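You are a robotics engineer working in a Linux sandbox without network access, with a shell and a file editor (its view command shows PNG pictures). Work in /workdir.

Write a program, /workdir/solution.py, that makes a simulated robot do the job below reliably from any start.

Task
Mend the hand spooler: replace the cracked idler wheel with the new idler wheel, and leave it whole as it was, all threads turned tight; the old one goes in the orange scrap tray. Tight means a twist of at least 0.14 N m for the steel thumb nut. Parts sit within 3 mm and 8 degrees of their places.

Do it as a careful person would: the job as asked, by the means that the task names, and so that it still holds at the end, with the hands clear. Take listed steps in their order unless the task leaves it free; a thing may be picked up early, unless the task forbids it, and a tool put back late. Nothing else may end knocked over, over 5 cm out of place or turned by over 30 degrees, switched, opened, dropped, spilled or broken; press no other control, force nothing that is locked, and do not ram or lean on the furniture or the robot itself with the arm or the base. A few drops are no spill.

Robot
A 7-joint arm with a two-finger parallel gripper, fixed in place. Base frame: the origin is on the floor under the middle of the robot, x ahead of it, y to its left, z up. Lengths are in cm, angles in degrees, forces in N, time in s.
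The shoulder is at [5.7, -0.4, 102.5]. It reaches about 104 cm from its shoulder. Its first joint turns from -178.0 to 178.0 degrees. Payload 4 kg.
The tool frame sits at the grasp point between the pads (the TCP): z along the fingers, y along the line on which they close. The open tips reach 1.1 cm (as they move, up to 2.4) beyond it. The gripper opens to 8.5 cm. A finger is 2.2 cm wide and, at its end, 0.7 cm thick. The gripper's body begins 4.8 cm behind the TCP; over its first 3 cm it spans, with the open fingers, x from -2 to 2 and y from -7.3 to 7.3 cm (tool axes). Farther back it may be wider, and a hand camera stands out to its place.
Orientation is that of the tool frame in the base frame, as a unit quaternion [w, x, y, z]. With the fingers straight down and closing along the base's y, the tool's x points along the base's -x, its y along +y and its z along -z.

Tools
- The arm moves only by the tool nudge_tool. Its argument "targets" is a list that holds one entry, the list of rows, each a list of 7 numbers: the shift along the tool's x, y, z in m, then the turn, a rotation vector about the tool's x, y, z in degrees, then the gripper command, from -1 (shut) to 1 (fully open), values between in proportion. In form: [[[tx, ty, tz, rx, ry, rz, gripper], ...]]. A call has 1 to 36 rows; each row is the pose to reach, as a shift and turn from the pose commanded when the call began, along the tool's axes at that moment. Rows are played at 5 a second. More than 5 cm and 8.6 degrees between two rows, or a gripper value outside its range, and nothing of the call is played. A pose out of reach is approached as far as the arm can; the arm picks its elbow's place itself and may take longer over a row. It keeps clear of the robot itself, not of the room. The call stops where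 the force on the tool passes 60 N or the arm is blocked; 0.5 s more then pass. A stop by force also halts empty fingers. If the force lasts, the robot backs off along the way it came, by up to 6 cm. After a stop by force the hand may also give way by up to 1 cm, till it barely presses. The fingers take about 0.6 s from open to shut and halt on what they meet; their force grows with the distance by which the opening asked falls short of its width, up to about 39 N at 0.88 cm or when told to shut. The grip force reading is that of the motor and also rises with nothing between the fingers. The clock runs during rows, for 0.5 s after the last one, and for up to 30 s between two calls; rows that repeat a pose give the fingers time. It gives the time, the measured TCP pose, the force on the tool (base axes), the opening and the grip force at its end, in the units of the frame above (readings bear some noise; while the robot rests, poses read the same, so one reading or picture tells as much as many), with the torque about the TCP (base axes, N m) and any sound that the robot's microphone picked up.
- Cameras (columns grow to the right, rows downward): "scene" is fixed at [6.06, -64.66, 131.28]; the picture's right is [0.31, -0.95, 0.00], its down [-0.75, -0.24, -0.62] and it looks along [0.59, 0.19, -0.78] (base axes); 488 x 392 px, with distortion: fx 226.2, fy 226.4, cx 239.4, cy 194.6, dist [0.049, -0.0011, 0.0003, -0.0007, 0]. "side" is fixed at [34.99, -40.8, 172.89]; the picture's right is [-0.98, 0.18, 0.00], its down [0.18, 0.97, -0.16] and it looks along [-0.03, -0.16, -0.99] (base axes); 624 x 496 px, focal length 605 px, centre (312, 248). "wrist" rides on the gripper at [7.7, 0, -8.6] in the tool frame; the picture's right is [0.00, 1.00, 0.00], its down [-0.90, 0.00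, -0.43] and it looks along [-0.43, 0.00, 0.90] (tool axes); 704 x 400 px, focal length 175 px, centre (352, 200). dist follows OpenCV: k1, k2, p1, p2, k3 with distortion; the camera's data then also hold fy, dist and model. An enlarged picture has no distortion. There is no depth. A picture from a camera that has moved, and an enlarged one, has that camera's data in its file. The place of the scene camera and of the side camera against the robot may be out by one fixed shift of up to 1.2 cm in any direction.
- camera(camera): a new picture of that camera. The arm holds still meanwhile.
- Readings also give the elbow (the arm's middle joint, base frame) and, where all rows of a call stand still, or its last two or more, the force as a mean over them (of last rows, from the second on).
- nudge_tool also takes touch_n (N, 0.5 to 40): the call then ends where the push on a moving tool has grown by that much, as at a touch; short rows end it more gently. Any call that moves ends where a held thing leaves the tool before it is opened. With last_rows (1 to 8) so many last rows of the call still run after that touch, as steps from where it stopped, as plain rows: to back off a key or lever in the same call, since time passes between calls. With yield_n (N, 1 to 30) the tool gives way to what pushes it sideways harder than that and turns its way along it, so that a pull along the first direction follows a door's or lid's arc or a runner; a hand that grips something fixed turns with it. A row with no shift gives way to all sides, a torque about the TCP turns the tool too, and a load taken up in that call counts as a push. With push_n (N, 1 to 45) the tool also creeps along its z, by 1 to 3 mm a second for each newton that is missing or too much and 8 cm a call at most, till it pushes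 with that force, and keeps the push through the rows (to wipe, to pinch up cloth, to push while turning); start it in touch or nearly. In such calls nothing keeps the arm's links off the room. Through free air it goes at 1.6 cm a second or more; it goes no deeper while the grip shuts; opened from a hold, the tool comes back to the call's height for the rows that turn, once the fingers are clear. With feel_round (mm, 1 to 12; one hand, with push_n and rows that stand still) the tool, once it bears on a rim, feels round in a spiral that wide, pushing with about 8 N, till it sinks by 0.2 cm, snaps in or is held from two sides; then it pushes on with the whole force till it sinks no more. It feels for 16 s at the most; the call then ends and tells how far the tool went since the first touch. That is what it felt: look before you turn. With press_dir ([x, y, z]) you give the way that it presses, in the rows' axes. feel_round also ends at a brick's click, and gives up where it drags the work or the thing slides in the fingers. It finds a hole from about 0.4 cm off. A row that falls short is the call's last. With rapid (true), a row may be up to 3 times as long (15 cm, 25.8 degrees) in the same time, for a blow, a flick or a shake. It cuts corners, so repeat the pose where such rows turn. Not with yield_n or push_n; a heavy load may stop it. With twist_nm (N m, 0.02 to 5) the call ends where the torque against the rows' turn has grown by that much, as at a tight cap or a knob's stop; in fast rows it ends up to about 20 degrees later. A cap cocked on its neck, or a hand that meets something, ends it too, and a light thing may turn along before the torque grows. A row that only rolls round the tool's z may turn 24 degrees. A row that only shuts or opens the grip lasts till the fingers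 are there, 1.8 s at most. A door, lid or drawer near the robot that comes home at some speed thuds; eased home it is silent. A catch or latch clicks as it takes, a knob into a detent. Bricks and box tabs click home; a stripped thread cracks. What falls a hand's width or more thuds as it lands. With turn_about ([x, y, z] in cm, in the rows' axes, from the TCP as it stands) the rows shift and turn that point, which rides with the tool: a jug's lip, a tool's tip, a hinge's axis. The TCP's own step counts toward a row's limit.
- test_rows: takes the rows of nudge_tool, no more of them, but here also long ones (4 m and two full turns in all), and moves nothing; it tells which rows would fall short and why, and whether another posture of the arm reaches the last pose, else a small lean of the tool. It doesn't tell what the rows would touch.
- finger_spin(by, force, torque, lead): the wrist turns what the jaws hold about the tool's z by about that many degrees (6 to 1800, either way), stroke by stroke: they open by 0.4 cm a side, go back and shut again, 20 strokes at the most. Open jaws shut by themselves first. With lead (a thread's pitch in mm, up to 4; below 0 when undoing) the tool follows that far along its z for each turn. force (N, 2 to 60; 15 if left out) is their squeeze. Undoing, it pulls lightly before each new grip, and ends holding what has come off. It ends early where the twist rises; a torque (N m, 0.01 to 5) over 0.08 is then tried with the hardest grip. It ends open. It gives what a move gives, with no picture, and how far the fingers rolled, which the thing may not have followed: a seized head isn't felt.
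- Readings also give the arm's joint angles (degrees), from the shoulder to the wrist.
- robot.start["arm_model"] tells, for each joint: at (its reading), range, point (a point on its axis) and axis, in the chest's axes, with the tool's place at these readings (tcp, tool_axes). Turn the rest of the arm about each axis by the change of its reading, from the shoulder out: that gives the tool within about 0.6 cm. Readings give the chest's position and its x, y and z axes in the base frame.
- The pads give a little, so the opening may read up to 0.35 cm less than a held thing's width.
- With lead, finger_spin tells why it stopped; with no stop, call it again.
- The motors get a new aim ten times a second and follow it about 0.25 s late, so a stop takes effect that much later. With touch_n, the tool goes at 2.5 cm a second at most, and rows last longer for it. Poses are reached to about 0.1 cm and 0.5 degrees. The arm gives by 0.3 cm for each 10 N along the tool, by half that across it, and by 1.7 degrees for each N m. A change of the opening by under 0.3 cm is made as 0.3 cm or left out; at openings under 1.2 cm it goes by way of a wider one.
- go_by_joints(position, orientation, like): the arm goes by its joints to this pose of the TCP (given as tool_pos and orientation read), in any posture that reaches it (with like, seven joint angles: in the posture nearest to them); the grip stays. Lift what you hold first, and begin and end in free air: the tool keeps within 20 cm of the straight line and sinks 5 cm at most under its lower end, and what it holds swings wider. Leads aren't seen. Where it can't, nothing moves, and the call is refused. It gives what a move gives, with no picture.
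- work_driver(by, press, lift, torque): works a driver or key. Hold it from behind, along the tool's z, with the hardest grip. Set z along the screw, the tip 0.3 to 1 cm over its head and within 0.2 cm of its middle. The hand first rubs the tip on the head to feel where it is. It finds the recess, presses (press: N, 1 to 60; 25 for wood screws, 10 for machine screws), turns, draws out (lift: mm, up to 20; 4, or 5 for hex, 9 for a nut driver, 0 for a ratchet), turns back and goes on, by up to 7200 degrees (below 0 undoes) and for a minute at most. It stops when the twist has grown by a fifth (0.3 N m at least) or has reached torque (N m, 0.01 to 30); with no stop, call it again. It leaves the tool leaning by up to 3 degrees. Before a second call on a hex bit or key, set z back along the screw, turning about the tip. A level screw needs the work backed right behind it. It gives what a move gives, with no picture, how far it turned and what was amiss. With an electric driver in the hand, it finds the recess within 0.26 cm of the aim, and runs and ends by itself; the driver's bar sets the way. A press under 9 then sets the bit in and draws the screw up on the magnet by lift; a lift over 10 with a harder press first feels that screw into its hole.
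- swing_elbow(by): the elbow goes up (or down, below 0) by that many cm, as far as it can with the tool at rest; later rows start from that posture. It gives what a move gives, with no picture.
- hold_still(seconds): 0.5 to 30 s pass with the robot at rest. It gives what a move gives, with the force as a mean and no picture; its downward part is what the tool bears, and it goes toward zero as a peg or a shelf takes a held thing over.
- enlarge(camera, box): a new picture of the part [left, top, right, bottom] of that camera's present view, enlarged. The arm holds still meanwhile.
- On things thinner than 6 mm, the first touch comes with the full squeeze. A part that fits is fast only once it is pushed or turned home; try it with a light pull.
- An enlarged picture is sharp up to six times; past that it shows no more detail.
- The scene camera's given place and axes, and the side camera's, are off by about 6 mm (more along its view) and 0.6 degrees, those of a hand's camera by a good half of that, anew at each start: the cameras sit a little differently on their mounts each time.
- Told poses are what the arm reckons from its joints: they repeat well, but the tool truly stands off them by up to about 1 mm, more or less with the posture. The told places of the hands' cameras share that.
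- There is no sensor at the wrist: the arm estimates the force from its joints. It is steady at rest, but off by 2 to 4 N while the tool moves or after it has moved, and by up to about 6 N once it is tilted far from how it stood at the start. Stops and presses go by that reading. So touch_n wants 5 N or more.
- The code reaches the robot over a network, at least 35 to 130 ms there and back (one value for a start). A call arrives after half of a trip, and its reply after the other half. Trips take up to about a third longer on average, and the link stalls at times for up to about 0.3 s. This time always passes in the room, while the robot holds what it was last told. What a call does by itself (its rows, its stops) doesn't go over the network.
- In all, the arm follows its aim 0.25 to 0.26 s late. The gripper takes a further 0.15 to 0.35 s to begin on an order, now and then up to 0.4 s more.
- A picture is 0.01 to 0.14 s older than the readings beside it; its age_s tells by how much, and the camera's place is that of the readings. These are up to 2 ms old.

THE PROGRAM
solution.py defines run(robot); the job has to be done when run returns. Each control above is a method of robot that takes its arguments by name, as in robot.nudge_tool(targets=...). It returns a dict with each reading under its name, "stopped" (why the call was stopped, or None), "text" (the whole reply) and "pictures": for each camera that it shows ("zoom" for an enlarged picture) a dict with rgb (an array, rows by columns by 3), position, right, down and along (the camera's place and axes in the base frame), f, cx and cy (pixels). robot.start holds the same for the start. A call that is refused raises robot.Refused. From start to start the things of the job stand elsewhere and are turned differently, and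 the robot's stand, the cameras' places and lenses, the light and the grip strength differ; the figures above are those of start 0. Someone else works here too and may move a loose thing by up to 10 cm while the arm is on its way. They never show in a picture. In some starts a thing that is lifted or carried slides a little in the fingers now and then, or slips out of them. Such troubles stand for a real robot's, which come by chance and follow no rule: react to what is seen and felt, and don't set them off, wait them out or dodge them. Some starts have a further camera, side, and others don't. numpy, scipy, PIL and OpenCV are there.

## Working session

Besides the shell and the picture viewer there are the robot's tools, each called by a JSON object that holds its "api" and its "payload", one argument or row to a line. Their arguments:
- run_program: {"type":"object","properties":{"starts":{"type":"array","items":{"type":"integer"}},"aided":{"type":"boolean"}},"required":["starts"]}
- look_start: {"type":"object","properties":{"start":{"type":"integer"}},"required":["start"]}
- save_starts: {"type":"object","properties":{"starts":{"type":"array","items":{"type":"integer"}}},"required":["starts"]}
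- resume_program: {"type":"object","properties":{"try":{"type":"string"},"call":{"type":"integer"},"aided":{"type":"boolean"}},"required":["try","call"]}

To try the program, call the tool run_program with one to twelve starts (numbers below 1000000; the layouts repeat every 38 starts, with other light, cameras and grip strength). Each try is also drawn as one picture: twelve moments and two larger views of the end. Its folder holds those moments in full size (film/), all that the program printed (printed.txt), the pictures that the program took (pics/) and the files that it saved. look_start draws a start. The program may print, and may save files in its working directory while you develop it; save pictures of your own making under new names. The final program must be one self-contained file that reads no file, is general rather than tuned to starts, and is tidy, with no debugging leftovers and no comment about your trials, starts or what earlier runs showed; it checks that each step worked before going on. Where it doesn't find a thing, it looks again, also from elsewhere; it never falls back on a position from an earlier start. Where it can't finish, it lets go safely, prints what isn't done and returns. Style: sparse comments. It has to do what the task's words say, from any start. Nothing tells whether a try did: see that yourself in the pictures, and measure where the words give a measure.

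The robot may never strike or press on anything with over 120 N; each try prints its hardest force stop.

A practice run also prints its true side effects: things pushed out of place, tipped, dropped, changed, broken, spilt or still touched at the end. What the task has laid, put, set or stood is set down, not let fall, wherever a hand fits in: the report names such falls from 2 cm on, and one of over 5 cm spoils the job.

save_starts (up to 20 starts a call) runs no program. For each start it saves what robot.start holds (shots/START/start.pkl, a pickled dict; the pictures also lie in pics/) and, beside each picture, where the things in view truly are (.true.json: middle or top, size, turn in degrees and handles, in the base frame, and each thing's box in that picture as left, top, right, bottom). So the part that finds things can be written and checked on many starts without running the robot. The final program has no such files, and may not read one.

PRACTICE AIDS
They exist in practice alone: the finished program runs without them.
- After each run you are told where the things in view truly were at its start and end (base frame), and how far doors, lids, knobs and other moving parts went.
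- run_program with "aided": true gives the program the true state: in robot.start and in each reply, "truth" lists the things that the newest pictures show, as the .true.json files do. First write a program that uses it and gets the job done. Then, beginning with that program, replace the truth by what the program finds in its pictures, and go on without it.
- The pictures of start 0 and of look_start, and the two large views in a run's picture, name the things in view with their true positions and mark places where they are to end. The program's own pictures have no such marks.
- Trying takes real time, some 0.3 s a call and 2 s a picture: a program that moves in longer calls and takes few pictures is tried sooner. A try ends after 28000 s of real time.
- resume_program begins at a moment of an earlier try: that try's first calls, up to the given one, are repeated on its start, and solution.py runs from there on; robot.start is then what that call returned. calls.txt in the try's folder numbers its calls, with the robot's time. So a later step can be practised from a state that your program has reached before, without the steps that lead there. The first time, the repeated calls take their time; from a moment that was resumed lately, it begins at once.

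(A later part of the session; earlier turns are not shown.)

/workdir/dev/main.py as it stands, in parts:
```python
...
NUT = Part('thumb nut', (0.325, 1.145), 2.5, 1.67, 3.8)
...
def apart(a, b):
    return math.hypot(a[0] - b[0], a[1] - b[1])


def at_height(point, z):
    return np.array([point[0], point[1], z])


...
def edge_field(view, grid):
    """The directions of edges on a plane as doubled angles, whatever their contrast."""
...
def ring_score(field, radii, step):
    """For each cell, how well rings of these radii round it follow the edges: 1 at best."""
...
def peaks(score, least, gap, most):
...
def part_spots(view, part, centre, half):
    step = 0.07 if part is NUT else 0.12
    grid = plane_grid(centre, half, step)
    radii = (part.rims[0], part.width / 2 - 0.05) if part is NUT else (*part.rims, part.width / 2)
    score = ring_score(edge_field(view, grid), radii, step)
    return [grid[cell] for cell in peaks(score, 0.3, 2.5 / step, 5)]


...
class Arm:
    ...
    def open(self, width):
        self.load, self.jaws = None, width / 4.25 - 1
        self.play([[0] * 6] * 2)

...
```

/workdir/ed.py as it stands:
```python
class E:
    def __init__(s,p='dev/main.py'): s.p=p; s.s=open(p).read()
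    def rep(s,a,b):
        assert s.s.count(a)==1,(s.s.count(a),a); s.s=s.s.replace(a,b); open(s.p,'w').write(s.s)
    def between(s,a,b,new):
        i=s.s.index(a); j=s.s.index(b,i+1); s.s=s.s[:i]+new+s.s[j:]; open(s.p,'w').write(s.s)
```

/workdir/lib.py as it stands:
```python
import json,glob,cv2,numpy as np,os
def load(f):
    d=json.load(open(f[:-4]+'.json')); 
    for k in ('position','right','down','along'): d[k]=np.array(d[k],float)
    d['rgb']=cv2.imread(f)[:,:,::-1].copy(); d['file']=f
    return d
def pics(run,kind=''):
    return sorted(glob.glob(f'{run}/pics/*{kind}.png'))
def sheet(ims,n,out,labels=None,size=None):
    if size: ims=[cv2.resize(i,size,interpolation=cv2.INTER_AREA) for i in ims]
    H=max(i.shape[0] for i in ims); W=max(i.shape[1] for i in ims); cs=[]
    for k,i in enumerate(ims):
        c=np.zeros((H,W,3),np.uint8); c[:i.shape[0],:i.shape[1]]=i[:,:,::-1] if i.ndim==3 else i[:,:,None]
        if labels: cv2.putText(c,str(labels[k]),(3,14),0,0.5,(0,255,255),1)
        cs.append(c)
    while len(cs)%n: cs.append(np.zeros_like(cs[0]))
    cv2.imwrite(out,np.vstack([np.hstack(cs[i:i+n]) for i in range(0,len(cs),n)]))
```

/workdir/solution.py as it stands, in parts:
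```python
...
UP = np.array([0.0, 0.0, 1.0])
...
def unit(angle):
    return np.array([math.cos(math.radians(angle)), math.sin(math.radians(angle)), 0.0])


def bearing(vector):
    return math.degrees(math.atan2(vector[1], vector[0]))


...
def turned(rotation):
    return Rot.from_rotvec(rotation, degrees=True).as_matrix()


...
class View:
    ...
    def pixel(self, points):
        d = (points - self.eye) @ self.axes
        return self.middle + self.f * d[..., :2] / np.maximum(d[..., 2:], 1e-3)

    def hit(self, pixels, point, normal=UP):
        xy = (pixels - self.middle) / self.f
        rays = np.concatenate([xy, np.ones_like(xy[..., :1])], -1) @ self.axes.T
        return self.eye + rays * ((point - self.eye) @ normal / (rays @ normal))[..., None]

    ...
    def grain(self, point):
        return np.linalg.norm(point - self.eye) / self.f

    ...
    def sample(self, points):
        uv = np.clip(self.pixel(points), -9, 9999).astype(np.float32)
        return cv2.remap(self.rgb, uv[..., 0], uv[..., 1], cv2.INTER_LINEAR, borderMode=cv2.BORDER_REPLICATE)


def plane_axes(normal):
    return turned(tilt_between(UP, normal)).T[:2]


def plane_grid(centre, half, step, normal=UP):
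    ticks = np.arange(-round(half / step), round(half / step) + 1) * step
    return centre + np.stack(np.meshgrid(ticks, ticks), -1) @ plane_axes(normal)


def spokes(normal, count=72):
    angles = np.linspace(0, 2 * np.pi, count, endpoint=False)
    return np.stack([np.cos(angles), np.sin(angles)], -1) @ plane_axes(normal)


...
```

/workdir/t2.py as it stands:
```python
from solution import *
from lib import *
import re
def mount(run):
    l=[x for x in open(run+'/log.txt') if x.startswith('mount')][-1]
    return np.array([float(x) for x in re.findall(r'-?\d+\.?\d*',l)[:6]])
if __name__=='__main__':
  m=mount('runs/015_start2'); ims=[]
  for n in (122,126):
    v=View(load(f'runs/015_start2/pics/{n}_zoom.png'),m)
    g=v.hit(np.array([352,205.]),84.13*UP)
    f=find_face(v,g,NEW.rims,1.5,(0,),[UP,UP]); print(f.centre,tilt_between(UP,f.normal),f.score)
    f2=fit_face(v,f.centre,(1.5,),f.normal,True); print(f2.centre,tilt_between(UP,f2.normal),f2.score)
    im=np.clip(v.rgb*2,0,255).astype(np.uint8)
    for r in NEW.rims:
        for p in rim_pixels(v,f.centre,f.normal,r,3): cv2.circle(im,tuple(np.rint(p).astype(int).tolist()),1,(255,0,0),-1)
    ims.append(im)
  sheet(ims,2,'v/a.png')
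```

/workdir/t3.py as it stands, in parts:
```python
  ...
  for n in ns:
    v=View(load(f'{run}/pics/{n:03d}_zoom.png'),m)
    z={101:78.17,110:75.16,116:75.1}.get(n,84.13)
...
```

{"api": "run_program", "payload": {
  "starts": [22,23,24,25,26,27,28,29],
  "aided": true
}}

```text
start 22: the program ran to its end; ended at 342 s after 82 calls; force stops 0; side effects: none; picture: runs/018_start22/film.png
truly, at the start (base frame, cm): hand spooler middle [11.3, -62.6, 76.4], turned 176.0 degrees; new idler wheel middle [11.7, -45.0, 74.6], turned 87.0 degrees; steel thumb nut middle [9.5, -62.5, 78.9], turned 176.0 degrees; cracked idler wheel middle [9.5, -62.5, 77.4], turned 176.0 degrees; tray top [30.0, -58.7, 74.4], turned 180.0 degrees; crank wheel middle [15.9, -63.0, 77.4], turned to 0.0 degrees (shut 0.0, open 360.0); orange scrap tray middle [30.0, -58.7, 75.0], turned 180.0 degrees; bobbin pulley middle [6.0, -62.3, 77.5], turned to 0.0 degrees (shut 0.0, open 360.0)
truly, at the end (base frame, cm): 
truly, parts that move: crank wheel turns from 0 (shut) to 360 (open) degrees: 0 at the start, 0 to 0 on the way, -0 at the end; bobbin pulley turns from 0 (shut) to 360 (open) degrees: 0 at the start, 0 to 0 on the way, -0 at the end

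start 23: the program ran to its end; ended at 395 s after 125 calls; force stops 0; side effects: none; picture: runs/018_start23/film.png
truly, at the start (base frame, cm): hand spooler middle [19.3, -57.0, 76.4], turned -149.0 degrees; new idler wheel middle [-1.2, -59.6, 74.6], turned -161.0 degrees; steel thumb nut middle [17.7, -57.9, 78.9], turned -149.0 degrees; cracked idler wheel middle [17.7, -57.9, 77.4], turned -149.0 degrees; tray top [45.0, -58.7, 74.4], turned 180.0 degrees; lace spire middle [-14.0, -49.7, 78.9], turned 180.0 degrees; lace fence middle [-26.0, -46.9, 76.8], turned -180.0 degrees; lace fence middle [-26.0, -50.7, 76.8], turned -180.0 degrees; lace fence middle [-26.0, -54.5, 76.8], turned -180.0 degrees; tall lace wall middle [-26.0, -62.2, 81.1], turned -180.0 degrees; lace fence middle [-26.0, -58.3, 76.8], turned -180.0 degrees; lace roof middle [-13.5, -63.7, 77.3], turned -90.0 degrees; tall lace wall middle [-26.0, -66.0, 81.1], turned -180.0 degrees; narrow panel holder middle [-26.0, -60.2, 74.9], turned 180.0 degrees
truly, at the end (base frame, cm): 
truly, parts that move: crank wheel turns from 0 (shut) to 360 (open) degrees: 0 at the start, 0 to 0 on the way, -0 at the end; bobbin pulley turns from 0 (shut) to 360 (open) degrees: 0 at the start, 0 to 0 on the way, -0 at the end

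start 24: the program ran to its end; ended at 467 s after 158 calls; force stops 0; side effects: none; picture: runs/018_start24/film.png
truly, at the start (base frame, cm): hand spooler middle [50.2, -28.2, 76.4], turned -179.0 degrees; new idler wheel middle [34.7, -40.1, 74.6], turned 158.0 degrees; steel thumb nut middle [48.4, -28.2, 78.9], turned -179.0 degrees; cracked idler wheel middle [48.4, -28.2, 77.4], turned -179.0 degrees; tray top [62.7, -13.2, 74.4], turned -135.0 degrees; orange scrap tray middle [62.7, -13.2, 75.0], turned -135.0 degrees
truly, at the end (base frame, cm): 
truly, parts that move: bobbin pulley turns from 0 (shut) to 360 (open) degrees: 0 at the start, 0 to 0 on the way, -0 at the end; crank wheel turns from 0 (shut) to 360 (open) degrees: 0 at the start, 0 to 0 on the way, -0 at the end

start 25: the program ran to its end; ended at 404 s after 121 calls; force stops 0; side effects: none; picture: runs/018_start25/film.png
truly, at the start (base frame, cm): hand spooler middle [44.8, -47.0, 76.4], turned -158.0 degrees; new idler wheel middle [52.7, -20.6, 74.6], turned -99.0 degrees; steel thumb nut middle [43.1, -47.7, 78.9], turned -158.0 degrees; cracked idler wheel middle [43.1, -47.7, 77.4], turned -158.0 degrees; tray top [66.3, -16.8, 74.4], turned -135.0 degrees; orange scrap tray middle [66.3, -16.8, 75.0], turned -135.0 degrees; crank wheel middle [49.1, -45.3, 77.4], turned to 0.0 degrees (shut 0.0, open 360.0); bobbin pulley middle [39.9, -49.0, 77.5], turned to 0.0 degrees (shut 0.0, open 360.0)
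truly, at the end (base frame, cm): 
truly, parts that move: crank wheel turns from 0 (shut) to 360 (open) degrees: 0 at the start, 0 to 0 on the way, -0 at the end; bobbin pulley turns from 0 (shut) to 360 (open) degrees: 0 at the start, 0 to 0 on the way, -0 at the end

start 26: the program ran to its end; ended at 502 s after 178 calls; force stops 0; side effects: hw nut is still touched; picture: runs/018_start26/film.png
truly, at the start (base frame, cm): hand spooler middle [16.0, -48.3, 76.4], turned -174.0 degrees; new idler wheel middle [32.9, -58.8, 74.6], turned 153.0 degrees; steel thumb nut middle [14.2, -48.5, 78.9], turned -174.0 degrees; cracked idler wheel middle [14.2, -48.5, 77.4], turned -174.0 degrees; tray top [17.6, -63.0, 74.4], turned -88.0 degrees; bobbin pulley middle [10.8, -48.9, 77.5], turned to 0.0 degrees (shut 0.0, open 360.0); lace spire middle [-19.0, -49.7, 78.9], turned 180.0 degrees; crank wheel middle [20.6, -47.8, 77.4], turned to 0.0 degrees (shut 0.0, open 360.0); lace roof middle [-18.5, -63.7, 77.3], turned -90.0 degrees; lace fence middle [-31.0, -46.9, 76.8], turned -180.0 degrees; orange scrap tray middle [17.6, -63.0, 75.0], turned -88.0 degrees; lace fence middle [-31.0, -50.7, 76.8], turned -180.0 degrees
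truly, at the end (base frame, cm): hand spooler middle [16.0, -48.3, 76.4], turned -174.0 degrees; new idler wheel middle [32.9, -58.8, 74.6], turned 153.0 degrees; steel thumb nut middle [4.8, -62.0, 83.6], turned 139.0 degrees; cracked idler wheel middle [14.2, -48.5, 77.4], turned -174.0 degrees; tray top [17.6, -63.0, 74.4], turned -88.0 degrees; bobbin pulley middle [10.8, -48.9, 77.5], turned to -0.0 degrees (shut 0.0, open 360.0); orange scrap tray middle [17.6, -63.0, 75.0], turned -88.0 degrees; crank wheel middle [20.6, -47.8, 77.4], turned to -0.0 degrees (shut 0.0, open 360.0); lace roof middle [-18.5, -63.7, 77.3], turned -90.0 degrees; lace spire middle [-19.0, -49.7, 78.9], turned 180.0 degrees; hand spooler leaflet middle [21.6, -86.9, 87.3], turned 167.0 degrees; tall lace wall middle [-31.0, -62.2, 81.1], turned -180.0 degrees; tall lace wall middle [-31.0, -66.0, 81.1], turned -180.0 degrees; tall lace wall middle [-31.0, -69.8, 81.1], turned -180.0 degrees; lace fence middle [-31.0, -58.3, 76.8], turned -180.0 degrees; narrow panel holder middle [-31.0, -60.2, 74.9], turned 180.0 degrees
truly, parts that move: bobbin pulley turns from 0 (shut) to 360 (open) degrees: 0 at the start, 0 to 0 on the way, -0 at the end; crank wheel turns from 0 (shut) to 360 (open) degrees: 0 at the start, 0 to 0 on the way, -0 at the end

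start 27: the program crashed; ended at 497 s after 167 calls; force stops 0; side effects: none; picture: runs/018_start27/film.png
truly, at the start (base frame, cm): hand spooler middle [10.9, -67.3, 76.4], turned 156.0 degrees; new idler wheel middle [9.5, -46.3, 74.6], turned 23.0 degrees; steel thumb nut middle [9.3, -66.5, 78.9], turned 156.0 degrees; cracked idler wheel middle [9.3, -66.5, 77.4], turned 156.0 degrees; tray top [40.0, -58.7, 74.4], turned 180.0 degrees; bobbin pulley middle [6.1, -65.1, 77.5], turned to 0.0 degrees (shut 0.0, open 360.0); lace spire middle [-19.0, -49.7, 78.9], turned 180.0 degrees; crank wheel middle [15.2, -69.1, 77.4], turned to 0.0 degrees (shut 0.0, open 360.0); lace roof middle [-18.5, -63.7, 77.3], turned -90.0 degrees
truly, at the end (base frame, cm): hand spooler middle [10.9, -67.3, 76.4], turned 156.0 degrees; new idler wheel middle [9.5, -46.3, 74.6], turned 23.0 degrees; steel thumb nut middle [21.0, -59.4, 74.8], turned -167.0 degrees; cracked idler wheel middle [9.3, -66.5, 77.4], turned 156.0 degrees; tray top [40.0, -58.7, 74.4], turned 180.0 degrees; crank wheel middle [15.2, -69.1, 77.4], turned to -0.0 degrees (shut 0.0, open 360.0); bobbin pulley middle [6.1, -65.1, 77.5], turned to -0.0 degrees (shut 0.0, open 360.0); orange scrap tray middle [40.0, -58.7, 75.0], turned 180.0 degrees; hand spooler leaflet middle [17.7, -90.2, 87.3], turned 176.0 degrees; lace spire middle [-19.0, -49.7, 78.9], turned 180.0 degrees; lace roof middle [-18.5, -63.7, 77.3], turned -90.0 degrees
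truly, parts that move: bobbin pulley turns from 0 (shut) to 360 (open) degrees: 0 at the start, 0 to 0 on the way, -0 at the end; crank wheel turns from 0 (shut) to 360 (open) degrees: 0 at the start, 0 to 0 on the way, -0 at the end
Traceback (most recent call last):
  File "solution.py", line 1035, in run
    arm.rise(job.table + CARRY); arm.load = Part('x', 0, arm.reply['grip_width'], 0, 0) if arm.reply['grip_width'] > 1 else None
    ~~~~~~~~^^^^^^^^^^^^^^^^^^^
  File "solution.py", line 405, in rise
    self.move(position, lean=self.lean if reachable else None, step=2.0)
    ~~~~~~~~~^^^^^^^^^^^^^^^^^^^^^^^^^^^^^^^^^^^^^^^^^^^^^^^^^^^^^^^^^^^
  File "solution.py", line 387, in move
    raise Again(f'the arm was stopped: {stopped}')
<run_path>.Again: the arm was stopped: stopped in row 7: the held thing left the tool; the commanded pose is now the measured one

start 28: the program crashed; ended at 360 s after 95 calls; force stops 0; side effects: none; picture: runs/018_start28/film.png
truly, at the start (base frame, cm): hand spooler middle [50.3, -30.1, 76.4], turned -132.0 degrees; new idler wheel middle [38.3, -45.6, 74.6], turned -155.0 degrees; steel thumb nut middle [49.0, -31.4, 78.9], turned -132.0 degrees; cracked idler wheel middle [49.0, -31.4, 77.4], turned -132.0 degrees; tray top [66.3, -16.8, 74.4], turned -135.0 degrees; crank wheel middle [53.4, -26.7, 77.4], turned to 0.0 degrees (shut 0.0, open 360.0); bobbin pulley middle [46.7, -34.0, 77.5], turned to 0.0 degrees (shut 0.0, open 360.0); orange scrap tray middle [66.3, -16.8, 75.0], turned -135.0 degrees; hand spooler leaflet middle [78.4, -51.8, 87.3], turned -119.0 degrees
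truly, at the end (base frame, cm): hand spooler middle [50.3, -30.1, 76.4], turned -132.0 degrees; new idler wheel middle [38.3, -45.6, 74.6], turned -155.0 degrees; steel thumb nut middle [52.0, -42.6, 74.8], turned -172.0 degrees; cracked idler wheel middle [49.0, -31.4, 77.4], turned -132.0 degrees; tray top [66.3, -16.8, 74.4], turned -135.0 degrees; bobbin pulley middle [46.7, -34.0, 77.5], turned to -0.0 degrees (shut 0.0, open 360.0); crank wheel middle [53.4, -26.7, 77.4], turned to 0.0 degrees (shut 0.0, open 360.0); hand spooler leaflet middle [78.4, -51.8, 87.3], turned -119.0 degrees; orange scrap tray middle [66.3, -16.8, 75.0], turned -135.0 degrees; lace roof middle [28.4, -61.7, 77.3], turned -45.0 degrees; lace spire middle [18.2, -52.1, 78.9], turned -135.0 degrees; tall lace wall middle [21.2, -72.1, 81.1], turned -135.0 degrees; tall lace wall middle [23.9, -74.8, 81.1], turned -135.0 degrees; tall lace wall middle [18.5, -69.5, 81.1], turned -135.0 degrees; tall lace wall middle [26.6, -77.5, 81.1], turned -135.0 degrees; narrow panel holder middle [17.1, -68.0, 74.9], turned -135.0 degrees
truly, parts that move: crank wheel turns from 0 (shut) to 360 (open) degrees: 0 at the start, 0 to 0 on the way, 0 at the end; bobbin pulley turns from 0 (shut) to 360 (open) degrees: 0 at the start, 0 to 0 on the way, -0 at the end
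Traceback (most recent call last):
  File "solution.py", line 1035, in run
    arm.rise(job.table + CARRY); arm.load = Part('x', 0, arm.reply['grip_width'], 0, 0) if arm.reply['grip_width'] > 1 else None
    ~~~~~~~~^^^^^^^^^^^^^^^^^^^
  File "solution.py", line 405, in rise
    self.move(position, lean=self.lean if reachable else None, step=2.0)
    ~~~~~~~~~^^^^^^^^^^^^^^^^^^^^^^^^^^^^^^^^^^^^^^^^^^^^^^^^^^^^^^^^^^^
  File "solution.py", line 387, in move
    raise Again(f'the arm was stopped: {stopped}')
<run_path>.Again: the arm was stopped: stopped in row 4: the held thing left the tool; the commanded pose is now the measured one

start 29: the program ran to its end; ended at 400 s after 119 calls; force stops 0; side effects: none; picture: runs/018_start29/film.png
truly, at the start (base frame, cm): hand spooler middle [30.5, -61.2, 76.4], turned -162.0 degrees; new idler wheel middle [12.3, -71.6, 74.6], turned -3.0 degrees; steel thumb nut middle [28.8, -61.8, 78.9], turned -162.0 degrees; cracked idler wheel middle [28.8, -61.8, 77.4], turned -162.0 degrees; tray top [50.0, -58.7, 74.4], turned 180.0 degrees; lace spire middle [-9.0, -49.7, 78.9], turned 180.0 degrees; lace fence middle [-21.0, -46.9, 76.8], turned -180.0 degrees; lace fence middle [-21.0, -50.7, 76.8], turned -180.0 degrees; lace fence middle [-21.0, -54.5, 76.8], turned -180.0 degrees; tall lace wall middle [-21.0, -62.2, 81.1], turned -180.0 degrees; lace roof middle [-8.5, -63.7, 77.3], turned -90.0 degrees; lace fence middle [-21.0, -58.3, 76.8], turned -180.0 degrees; tall lace wall middle [-21.0, -66.0, 81.1], turned -180.0 degrees; narrow panel holder middle [-21.0, -60.2, 74.9], turned 180.0 degrees; tall lace wall middle [-21.0, -69.8, 81.1], turned -180.0 degrees
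truly, at the end (base frame, cm): 
truly, parts that move: crank wheel turns from 0 (shut) to 360 (open) degrees: 0 at the start, 0 to 0 on the way, -0 at the end; bobbin pulley turns from 0 (shut) to 360 (open) degrees: 0 at the start, 0 to 0 on the way, -0 at the end
```

```bash
cd /workdir; python3 - <<'E'
import pickle,glob,numpy as np
from lib import *
ims=[];lab=[]
for f in sorted(glob.glob('runs/018_*/drops.pkl')):
    for k,(t,views,stud,axis) in enumerate(pickle.load(open(f,'rb'))):
        print(f[9:16],k,t['centre'],t['tilt'],t['foot_top_z'],'%.1f'%np.hypot(*(np.array(t['centre'])-stud)[:2]))
        ims.append(views[2]['rgb'][:,152:552]); lab.append(f'{f[14:16]}.{k} t{t["tilt"]}')
sheet(ims,8,'v/a.png',lab,(200,200))
E
grep -h "DROP.*None" runs/018_*/log.txt
```

```text
start22 0 [2.3, -55.1, 74.8] 180 [74.0, 75.7] 10.3
start23 0 [13.0, -52.2, 74.8] 0 [74.0, 75.7] 7.3
start23 1 [15.3, -47.2, 74.8] 0 [74.0, 75.7] 10.8
start23 2 [7.6, -45.4, 74.8] 0 [74.0, 75.7] 15.9
start24 0 [47.2, -20.8, 74.8] 0 [74.0, 75.7] 7.5
start24 1 [46.2, -15.1, 74.8] 0 [74.0, 75.7] 13.3
start24 2 [39.2, -17.5, 74.8] 180 [74.0, 75.7] 14.1
start24 3 [44.8, -14.7, 74.8] 180 [74.0, 75.7] 14.0
start24 4 [51.0, -13.5, 75.3] 90 [73.7, 76.9] 15.0
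start25 0 [39.0, -40.9, 74.8] 0 [74.0, 75.7] 8.0
start25 1 [37.6, -37.6, 75.3] 90 [73.5, 77.0] 11.5
start25 2 [36.3, -38.1, 75.1] 51 [73.3, 76.9] 11.8
start26 0 [7.8, -55.1, 75.3] 90 [74.0, 76.5] 9.2
start26 1 [5.0, -61.9, 75.3] 90 [73.9, 76.6] 16.3
start26 2 [5.5, -69.6, 74.8] 180 [74.0, 75.7] 22.8
start26 3 [5.5, -59.7, 74.8] 180 [74.0, 75.7] 14.2
start26 4 [4.2, -61.5, 74.8] 180 [74.0, 75.7] 16.4
start26 5 [4.8, -62.0, 74.8] 180 [74.0, 75.7] 16.5
start27 0 [13.6, -60.8, 74.8] 0 [74.0, 75.7] 7.2
start27 1 [16.6, -56.5, 74.8] 0 [74.0, 75.7] 12.5
start27 2 [16.9, -56.4, 74.8] 0 [74.0, 75.7] 12.7
start27 3 [16.6, -56.0, 74.8] 0 [74.0, 75.7] 12.9
start27 4 [15.7, -56.1, 75.3] 90 [73.6, 76.9] 12.3
start27 5 [19.3, -54.5, 74.8] 180 [74.0, 75.7] 15.7
start28 0 [36.8, -80.5, 75.3] 90 [73.9, 76.6] 50.6
start28 1 [52.0, -42.6, 74.8] 180 [74.0, 75.7] 11.5
start29 0 [26.1, -55.3, 75.1] 51 [73.3, 76.9] 6.9
start29 1 [21.9, -42.5, 75.1] 51 [73.3, 76.9] 20.3
start29 2 [22.1, -45.5, 74.8] 180 [74.0, 75.7] 17.4
DROP 1 None
DROP 3 None
DROP 5 None
DROP 3 None
DROP 3 None
```

View /workdir/v/a.png

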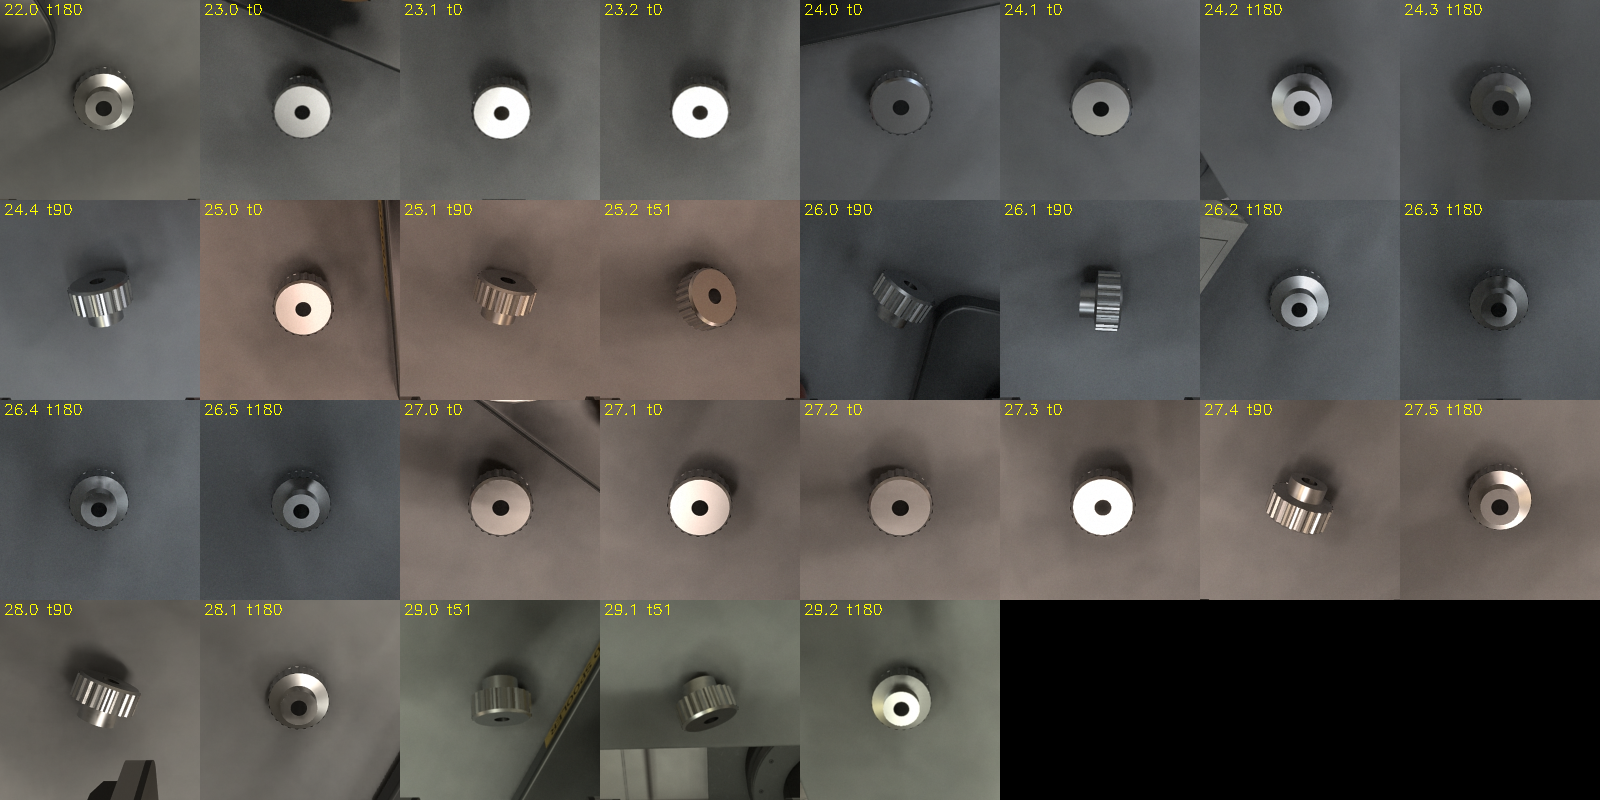

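```bash
cd /workdir; nproc; python3 - <<'E'
import json,glob
seen=set()
for f in glob.glob('shots/[0-9]/pics/*.true.json'):
    T=json.load(open(f)); T=T if isinstance(T,list) else T['things']
    for x in T:
        if x['name'] in('crank wheel','bobbin pulley') and x['name'] not in seen: print(x); seen.add(x['name'])
E
cat > t5.py <<'E'
from solution import *
import pickle,glob,time,sys
from multiprocessing import Pool
from lib import sheet
cv2.setNumThreads(1)
NUT_PROFILE = ((0, 0), (0.325, 0), (1.145, 0), (1.25, 0.1), (1.25, 1.05), (0.73, 1.05), (0.73, 1.67), (0.325, 1.67), (0, 1.67))
KNURL=0.835
def slanted(tilts, every):
    return [turned(tilt * unit(way)) @ UP for tilt in tilts for way in range(0, 360, every)]
RESTS=[UP,*slanted([180],360),*slanted((51,90),15),*slanted((20,160),60)]
P=dict(step=0.04,hp=2.5,sm=1.5,floor=0.006,rib=25,reg=0.05,pre=0.8)
def lines(image,P):
    image = cv2.GaussianBlur(image, (0, 0), P['pre'])
    image = image - cv2.GaussianBlur(image, (0, 0), P['hp'])
    gx, gy = cv2.Sobel(image, -1, 1, 0, scale=0.125), cv2.Sobel(image, -1, 0, 1, scale=0.125)
    xx, yy, xy = (cv2.GaussianBlur(a, (0, 0), P['sm']) for a in (gx * gx, gy * gy, gx * gy))
    weight = 1 / (xx + yy + P['floor'] ** 2)
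    return (xx - yy) * weight, 2 * xy * weight
def nut_sketch(normal, toward, step,P):
    along=np.arange(0,len(NUT_PROFILE)-1,1/48)
    radius,depth=(np.interp(along,range(len(NUT_PROFILE)),v) for v in zip(*NUT_PROFILE))
    points=(spokes(normal,480)[:,None]*radius[:,None]+normal*(KNURL-depth)[:,None]).reshape(-1,3)
    shades=np.tile(np.array([20,140,110,70,50,90,130,20],np.float32)[along.astype(int)],(480,1))
    side=np.linalg.norm(np.cross(normal,toward))
    shades[:,along.astype(int)==3]+=P['rib']*side**2*np.sin(np.arange(480)*np.pi/10)[:,None]
    order=np.argsort(points@toward); size=2*int(1.9/step)+1
    c,r=(np.floor(points[order]@plane_axes(toward).T*2/step).astype(int)+size).T
    image=np.full((2*size,2*size),100,np.float32); image[r,c]=shades.ravel()[order]
    return cv2.resize(image,(size,size),interpolation=cv2.INTER_AREA)
def find_nut(view,guess,half,lifts,normals=RESTS,P=P):
    toward=(view.eye-guess)/np.linalg.norm(view.eye-guess); step=max(P['step'],1.0*view.grain(guess))
    ks=[]
    for n in normals:
        im=nut_sketch(n,toward,step,P); k=lines(np.log(im+25),P)
        ks.append((k,cv2.dilate((im!=100).astype(np.float32),np.ones((5,5)))))
    res=[]
    for lift in lifts:
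        middle=view.hit(view.pixel(guess),guess+lift*UP)
        grid=plane_grid(middle,half+1.9,step,toward)
        field=lines(np.log(view.sample(grid).mean(2)+25),P)
        far=np.linalg.norm(grid-middle,axis=2)>half
        for n,(k,mask) in zip(normals,ks):
            s=sum(cv2.filter2D(f,-1,a,borderType=cv2.BORDER_CONSTANT) for f,a in zip(field,k))
            e=cv2.filter2D(field[0]**2+field[1]**2,-1,mask,borderType=cv2.BORDER_CONSTANT); w=np.sum(np.square(k))
            s=s/np.sqrt((np.maximum(e,0)+P['reg']*w)*w)
            s[far]=-1; cell=np.unravel_index(s.argmax(),s.shape)
            res.append((s[cell],grid[cell],n))
    return sorted(res,key=lambda r:-r[0])
def tilt(n): return np.degrees(np.arccos(np.clip(n[2],-1,1)))
D=[]
for f in sorted(glob.glob('runs/018_*/drops.pkl')):
    for k,(t,views,stud,axis) in enumerate(pickle.load(open(f,'rb'))):
        vs=[]
        for d in views:
            v=View.__new__(View); v.__dict__=d; v.rgb=v.rgb.astype(np.float32); vs.append(v)
        D.append((f'{f[14:16]}.{k}',t,vs,stud,axis))
def one(a):
    i,j,P=a; name,t,vs,_,_=D[i]; c=np.array(t['centre'])
    res=find_nut(vs[j],c,0.7,(-0.6,0,0.6,1.5),P=P); b=res[0]
    alt=next(r for r in res if r[2]@b[2]<0.8)
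    return b[0],alt[0],tilt(b[2]),bearing(b[2]),b[1]-c,t['tilt']
def evaluate(P,verbose=False,js=(1,2)):
    with Pool() as p: R=p.map(one,[(i,j,P) for i in range(len(D)) for j in js])
    ok=np.array([abs(r[2]-r[5])<25 for r in R]); ex=np.array([abs(r[2]-r[5])<5 for r in R]); s=np.array([r[0] for r in R]); mg=np.array([r[0]-r[1] for r in R])
    print(P,'ok',ok.sum(),'exact',ex.sum(),'/',len(R),'score %.2f min %.2f margin %.3f min %.3f'%(s.mean(),s.min(),mg[ok].mean(),mg[ok].min()))
    if verbose:
        for i in range(len(D)): print(D[i][0],D[i][1]['tilt'],' | '.join(f'{r[0]:.2f}/{r[1]:.2f} t{r[2]:.0f} b{r[3]:.0f} dz{r[4][2]:.1f}' for r in R[i*len(js):(i+1)*len(js)]))
if __name__=='__main__':
    t=time.time(); evaluate(P,True); print(time.time()-t)
E
python3 t5.py
```

```text
2
{'name': 'bobbin pulley', 'centre': [19.0, -45.6, 77.5], 'moves': 'turns', 'axis': [0.0, 0.0, 1.0], 'pivot': [19.0, -45.6, 76.8], 'now': 0.0, 'shut_open': [0.0, 360.0], 'box': [316, 241, 326, 251]}
{'name': 'crank wheel', 'centre': [65.0, -28.7, 77.4], 'moves': 'turns', 'axis': [0.0, 0.0, 1.0], 'pivot': [64.9, -28.8, 76.8], 'now': 0.0, 'shut_open': [0.0, 360.0], 'box': [162, 196, 208, 232]}
{'step': 0.04, 'hp': 2.5, 'sm': 1.5, 'floor': 0.006, 'rib': 25, 'reg': 0.05, 'pre': 0.8} ok 57 exact 51 / 58 score 0.90 min 0.46 margin 0.078 min 0.017
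22.0 180 0.95/0.89 t180 b-90 dz-0.6 | 0.96/0.89 t180 b-90 dz-0.6
23.0 0 1.02/0.99 t0 b0 dz-0.6 | 1.00/0.96 t20 b-30 dz-0.5
23.1 0 1.02/1.00 t0 b0 dz-0.6 | 0.98/0.95 t0 b0 dz-0.6
23.2 0 0.99/0.97 t0 b0 dz-0.6 | 0.98/0.94 t20 b30 dz-0.5
24.0 0 1.04/1.02 t0 b0 dz-0.6 | 0.95/0.86 t0 b0 dz-0.6
24.1 0 0.97/0.92 t0 b0 dz-0.6 | 0.99/0.93 t0 b0 dz-0.6
24.2 180 0.97/0.91 t180 b-90 dz-0.6 | 0.97/0.90 t180 b-90 dz-0.6
24.3 180 1.02/0.96 t180 b-90 dz-0.6 | 0.85/0.80 t180 b-90 dz-0.6
24.4 90 0.67/0.63 t90 b-150 dz-0.7 | 0.72/0.64 t90 b45 dz-0.6
25.0 0 0.98/0.94 t0 b0 dz-0.6 | 0.99/0.95 t20 b30 dz-0.5
25.1 90 0.75/0.70 t90 b-45 dz-0.6 | 0.77/0.68 t90 b-45 dz-0.0
25.2 51 0.88/0.52 t51 b-105 dz-0.0 | 0.87/0.67 t51 b-105 dz0.0
26.0 90 0.74/0.67 t90 b165 dz-0.6 | 0.74/0.68 t90 b165 dz-0.6
26.1 90 0.71/0.69 t90 b150 dz-0.6 | 0.75/0.67 t90 b-15 dz-0.6
26.2 180 0.89/0.81 t180 b-90 dz-0.6 | 0.93/0.86 t180 b-90 dz-0.6
26.3 180 0.87/0.84 t180 b-90 dz-0.6 | 0.77/0.69 t180 b-90 dz-0.6
26.4 180 0.95/0.88 t180 b-90 dz-0.6 | 0.84/0.79 t180 b-90 dz-0.6
26.5 180 0.89/0.84 t180 b-90 dz-0.6 | 0.83/0.75 t180 b-90 dz-0.6
27.0 0 1.02/0.99 t0 b0 dz-0.6 | 0.97/0.91 t20 b-90 dz-0.5
27.1 0 1.02/0.98 t0 b0 dz-0.6 | 1.00/0.96 t20 b30 dz-0.5
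27.2 0 1.01/0.98 t0 b0 dz-0.6 | 0.98/0.92 t20 b-90 dz-0.5
27.3 0 0.97/0.91 t0 b0 dz-0.6 | 1.00/0.95 t0 b0 dz-0.6
27.4 90 0.79/0.73 t90 b-165 dz-0.7 | 0.76/0.73 t90 b-165 dz-0.5
27.5 180 1.04/1.00 t180 b-90 dz-0.6 | 0.97/0.88 t180 b-90 dz-0.6
28.0 90 0.46/0.38 t51 b-120 dz1.4 | 0.76/0.72 t90 b165 dz-0.7
28.1 180 1.02/0.96 t180 b-90 dz-0.6 | 0.94/0.87 t180 b-90 dz-0.6
29.0 51 0.80/0.43 t51 b-135 dz-0.6 | 0.81/0.52 t51 b-135 dz-0.6
29.1 51 0.84/0.61 t51 b120 dz-0.6 | 0.86/0.58 t51 b120 dz-0.6
29.2 180 0.98/0.93 t180 b-90 dz-0.6 | 0.97/0.88 t180 b-90 dz-0.6
153.2178704738617
```

```bash
cd /workdir; cat > t6.py <<'E'
from t5 import *
ims=[]
def col(f):
    h=(np.degrees(np.arctan2(f[1],f[0]))%360/2).astype(np.uint8); v=(np.hypot(*f)*255).clip(0,255).astype(np.uint8)
    return cv2.cvtColor(np.dstack([h,0*h+255,v]),cv2.COLOR_HSV2RGB)
N={d[0]:d for d in D}
for name,j in (('26.1',1),('26.1',2),('24.4',1),('27.0',2),('26.3',2),('28.0',1)):
    _,t,vs,_,_=N[name]; v=vs[j]; c=np.array(t['centre'])
    b=find_nut(v,c,0.5,(0,))[0]; c=b[1]; nn=b[2]
    toward=(v.eye-c)/np.linalg.norm(v.eye-c); g=plane_grid(c,1.9,0.04,toward)
    sk=nut_sketch(nn,toward,0.04,P)
    ims+=[(1.4*v.sample(g)).clip(0,255).astype(np.uint8),sk.astype(np.uint8),col(lines(np.log(v.sample(g).mean(2)+25),P)),col(lines(np.log(sk+25),P))]
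sheet(ims,8,'v/a.png',size=(200,200))
E
python3 t6.py
```

```text
(no output)
```

View /workdir/v/a.png

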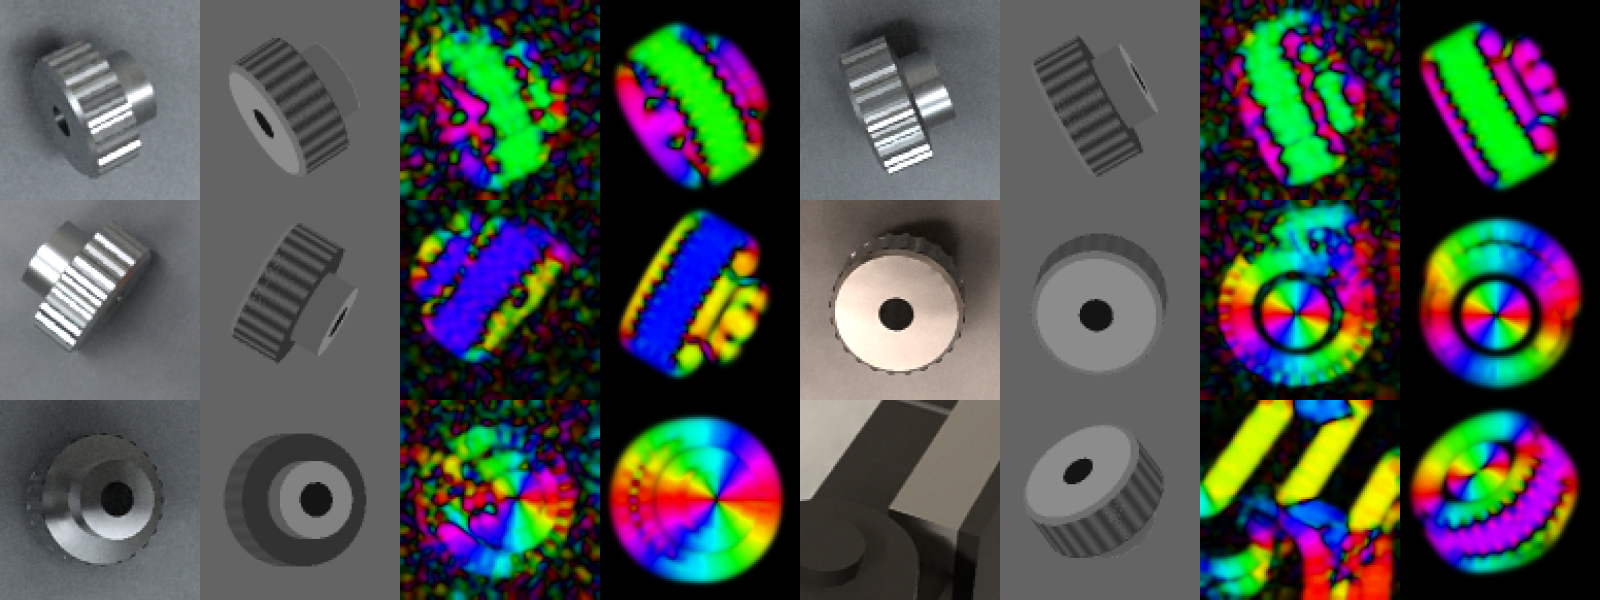

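```bash
cd /workdir; python3 - <<'E'
from ed import E
e=E('t5.py')
e.between("def lines(","def nut_sketch",'''def lines(image,P):
    image = cv2.GaussianBlur(image, (0, 0), P['pre'])
    if P['hp']: image = image - cv2.GaussianBlur(image, (0, 0), P['hp'])
    gx, gy = cv2.Sobel(image, -1, 1, 0, scale=0.125), cv2.Sobel(image, -1, 0, 1, scale=0.125)
    xx, yy, xy = (cv2.GaussianBlur(a, (0, 0), P['sm']) for a in (gx * gx, gy * gy, gx * gy))
    weight = 1 / (xx + yy + P['rel']*cv2.GaussianBlur(xx+yy,(0,0),P['rs']) + P['floor'] ** 2)
    return (xx - yy) * weight, 2 * xy * weight
''')
e.rep("    order=np.argsort","    shades[:,along.astype(int)==5]+=P['col']*side**2*np.sin(np.arange(480)*np.pi/20)[:,None]\n    order=np.argsort")
e.rep("P=dict(step=0.04,hp=2.5,sm=1.5,floor=0.006,rib=25,reg=0.05,pre=0.8)","P=dict(step=0.04,hp=0,sm=0.8,floor=0.012,rib=25,col=25,reg=0.05,pre=0.7,rel=1,rs=2.5,pad=7)")
e.rep("np.ones((5,5))","np.ones((P['pad'],P['pad']))")
e.between("def one(","if __name__",'''B={'24.4':45,'26.1':157,'25.1':-45,'26.0':165,'27.4':-165,'28.0':165,'25.2':-105,'29.0':-135,'29.1':120}
def one(a):
    i,j,P=a; name,t,vs,_,_=D[i]; c=np.array(t['centre'])
    b0=B.get(name,0)
    ns=[UP,RESTS[1]]+[turned(tl*unit(b0+90+w))@UP for tl,ws in((51,(0,180)),(90,(-10,0,10,170,180,190)),(20,(0,90,180,270)),(160,(0,90,180,270))) for w in ws]
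    n0=turned(t['tilt']*unit(b0+90))@UP
    res=find_nut(vs[j],c,0.5,(-0.8,0,0.8),ns,P=P); b=res[0]
    good=next(r for r in res if r[2]@n0>0.9); bad=next(r for r in res if r[2]@n0<0.9)
    return good[0],bad[0],abs(good[2]@n0)>0.97,good[1][2]-c[2],t['tilt']
def evaluate(P0,js=(1,3),**kw):
    P={**P0,**kw}; jobs=[(i,j,P) for i in range(len(D)) for j in js if (D[i][0],j)!=('28.0',1) and (D[i][1]['tilt'] in(51,90) or i%2)]
    with Pool() as p: R=np.array(p.map(one,jobs),float)
    mg=R[:,0]-R[:,1]
    print(kw,'ok',(mg>0).sum(),'exact',R[:,2].sum(),'/',len(R),'score %.2f min %.2f'%(R[:,0].mean(),R[:,0].min()),'margins',*['%d:%.3f/%.3f'%(k,mg[R[:,4]==k].mean(),mg[R[:,4]==k].min()) for k in(0,51,90,180)],'dz %.2f %.2f'%(R[:,3].mean(),R[:,3].std()),flush=True)
''')
e.rep("t=time.time(); evaluate(P,True); print(time.time()-t)","for a in sys.argv[1:]: evaluate(P,**eval('dict('+a+')'))")
E
time python3 t5.py "" "rel=3" "hp=3" "floor=0.025" "floor=0.006" "step=0.03" "sm=1.3" "col=10" "rib=45" "pad=11"
```

```text
{} ok 38 exact 35.0 / 39 score 0.73 min 0.44 margins 0:0.214/0.161 51:0.266/0.162 90:0.178/-0.177 180:0.218/0.124 dz 0.21 0.43
{'rel': 3} ok 38 exact 35.0 / 39 score 0.71 min 0.41 margins 0:0.224/0.169 51:0.265/0.156 90:0.166/-0.166 180:0.217/0.113 dz 0.23 0.44
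{'hp': 3} ok 38 exact 32.0 / 39 score 0.74 min 0.42 margins 0:0.114/0.092 51:0.247/0.142 90:0.176/-0.262 180:0.126/0.085 dz -0.07 0.53
{'floor': 0.025} ok 38 exact 35.0 / 39 score 0.73 min 0.45 margins 0:0.220/0.171 51:0.278/0.171 90:0.175/-0.174 180:0.221/0.109 dz 0.19 0.42
{'floor': 0.006} ok 38 exact 35.0 / 39 score 0.73 min 0.43 margins 0:0.214/0.157 51:0.258/0.161 90:0.180/-0.182 180:0.217/0.129 dz 0.19 0.46
{'step': 0.03} ok 38 exact 38.0 / 39 score 0.65 min 0.43 margins 0:0.125/0.055 51:0.291/0.218 90:0.210/-0.160 180:0.254/0.184 dz 0.18 0.55
{'sm': 1.3} ok 38 exact 34.0 / 39 score 0.80 min 0.49 margins 0:0.207/0.175 51:0.265/0.156 90:0.184/-0.222 180:0.191/0.091 dz 0.07 0.55
{'col': 10} ok 38 exact 35.0 / 39 score 0.73 min 0.46 margins 0:0.214/0.161 51:0.266/0.159 90:0.134/-0.150 180:0.219/0.124 dz 0.23 0.44
{'rib': 45} ok 38 exact 35.0 / 39 score 0.73 min 0.45 margins 0:0.215/0.161 51:0.257/0.167 90:0.164/-0.180 180:0.212/0.124 dz 0.11 0.55
{'pad': 11} ok 38 exact 34.0 / 39 score 0.70 min 0.41 margins 0:0.201/0.139 51:0.256/0.153 90:0.175/-0.175 180:0.211/0.122 dz 0.11 0.45
real	5m16.705s
user	10m0.102s
sys	0m24.786s
```

```bash
cd /workdir; cat > t6.py <<'E'
from t5 import *
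P.update(step=0.035,floor=0.02)
def f(a):
    i,j=a; name,t,vs,_,_=D[i]; c=np.array(t['centre'])
    res=find_nut(vs[j],c,0.5,(0,),P=P); b=res[0]; alt=next(r for r in res if r[2]@b[2]<0.8)
    return f'{b[0]:.2f}/{alt[0]:.2f} t{tilt(b[2]):.0f} b{bearing(b[2]):.0f}'
I=[i for i in range(len(D)) if D[i][1]['tilt'] in (51,90)]
with Pool() as p: R=p.map(f,[(i,j) for i in I for j in range(4)])
for k,i in enumerate(I): print(D[i][0],D[i][1]['tilt'],' | '.join(R[4*k:4*k+4]))
E
time python3 t6.py
```

```text
24.4 90 0.54/0.43 t90 b45 | 0.59/0.43 t90 b45 | 0.61/0.39 t90 b45 | 0.62/0.42 t90 b30
25.1 90 0.68/0.36 t90 b-45 | 0.67/0.35 t90 b-45 | 0.67/0.39 t90 b-45 | 0.68/0.34 t90 b-45
25.2 51 0.66/0.43 t51 b-105 | 0.69/0.35 t51 b-105 | 0.69/0.36 t51 b-105 | 0.70/0.37 t51 b-105
26.0 90 0.55/0.41 t90 b165 | 0.65/0.46 t90 b165 | 0.63/0.50 t90 b165 | 0.62/0.51 t90 b165
26.1 90 0.53/0.46 t90 b150 | 0.54/0.44 t90 b150 | 0.60/0.41 t90 b150 | 0.55/0.43 t90 b150
27.4 90 0.67/0.40 t90 b-165 | 0.69/0.40 t90 b-165 | 0.59/0.35 t90 b-165 | 0.69/0.38 t90 b-165
28.0 90 0.22/0.20 t51 b-135 | 0.22/0.15 t51 b-120 | 0.60/0.43 t90 b-15 | 0.60/0.37 t90 b-15
29.0 51 0.59/0.46 t51 b-135 | 0.64/0.29 t51 b-135 | 0.63/0.39 t51 b-135 | 0.69/0.36 t51 b-135
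29.1 51 0.54/0.54 t160 b90 | 0.63/0.45 t51 b120 | 0.62/0.37 t51 b120 | 0.67/0.37 t51 b120
real	1m33.315s
user	2m56.516s
sys	0m5.877s
```

```bash
cd /workdir; grep -h "^sight thumb nut" runs/016_*/log.txt runs/017_start{14,15,16,19,20,21}/log.txt | sed 's/.*q\([0-9.]*\)>/\1/' | sort | uniq -c | tr '\n' ' ' | tr -s ' '; echo; cat > t6.py <<'E'
from t5 import *
from lib import load
from t2 import mount
P.update(step=0.035,floor=0.02)
run='runs/017_start17'; m=mount(run)
for n in (159,167,173,161,166,141):
    v=View(load(f'{run}/pics/{n:03d}_zoom.png'),m); g=v.hit(np.array([352,200.]),75*UP)
    t=time.time(); b=find_nut(v,g,1.2,(0,1.2,2.5,4))[0]; print(n,f'{b[0]:.2f} t{tilt(b[2]):.0f}',b[1],round(time.time()-t,1))
def blob(view,centre,half,step=0.1):
    grid=plane_grid(centre,half,step); f=edge_field(view,grid)
    e=np.hypot(*f).astype(np.float32)
    return grid,cv2.GaussianBlur(e,(0,0),0.8/step)-cv2.GaussianBlur(e,(0,0),2.2/step), ring_score(f,(1.0,1.2,1.4),step)
for name,t,vs,_,_ in D:
    c=np.array(t['centre']); v=vs[0]
    def rank(sp): return next((i for i,s in enumerate(sp) if apart(s,c)<1.5),'-')
    g,b,r=blob(v,at_height(c,75),15)
    print(name,t['tilt'],rank(part_spots(v,NUT,at_height(c,75.2),15)),*[rank([g[k] for k in peaks(s,0,25,8)]) for s in (b,r,b+0.5*r)],end=' | ')
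E
python3 t6.py
```

```text
 2 0.00 1 0.82 4 0.83 3 0.84 7 0.85 19 0.86 25 0.87 27 0.88 32 0.89 36 0.90 26 0.91 17 0.92 20 0.93 16 0.94 11 0.95 16 0.96 17 0.97 34 0.98 7 0.99 2 1.00 
159 0.67 t0 [ 19.18 -52.18  77.45] 3.0
167 0.35 t20 [ 43.86 -58.4   75.86] 2.4
173 0.62 t20 [ 27.51 -47.58  75.  ] 2.9
161 0.45 t20 [ 22.2  -51.12  78.88] 2.8
166 0.45 t20 [ 22.21 -51.1   78.87] 2.8
141 0.72 t20 [  9.64 -58.89  75.  ] 2.7
22.0 180 0 1 2 0 | 23.0 0 0 3 0 0 | 23.1 0 0 1 0 0 | 23.2 0 0 1 0 0 | 24.0 0 0 2 0 0 | 24.1 0 0 0 0 0 | 24.2 180 0 0 0 0 | 24.3 180 0 0 0 0 | 24.4 90 0 0 2 0 | 25.0 0 0 0 0 0 | 25.1 90 1 0 1 1 | 25.2 51 4 1 2 0 | 26.0 90 1 1 4 0 | 26.1 90 1 0 0 0 | 26.2 180 2 0 2 0 | 26.3 180 1 0 1 0 | 26.4 180 0 0 0 0 | 26.5 180 0 0 0 0 | 27.0 0 0 1 0 0 | 27.1 0 0 4 0 0 | 27.2 0 0 3 0 0 | 27.3 0 0 0 0 0 | 27.4 90 1 0 2 0 | 27.5 180 0 0 0 0 | 28.0 90 - - 4 - | 28.1 180 0 0 1 0 | 29.0 51 1 3 1 1 | 29.1 51 1 0 0 0 | 29.2 180 0 0 0 0 | 
```

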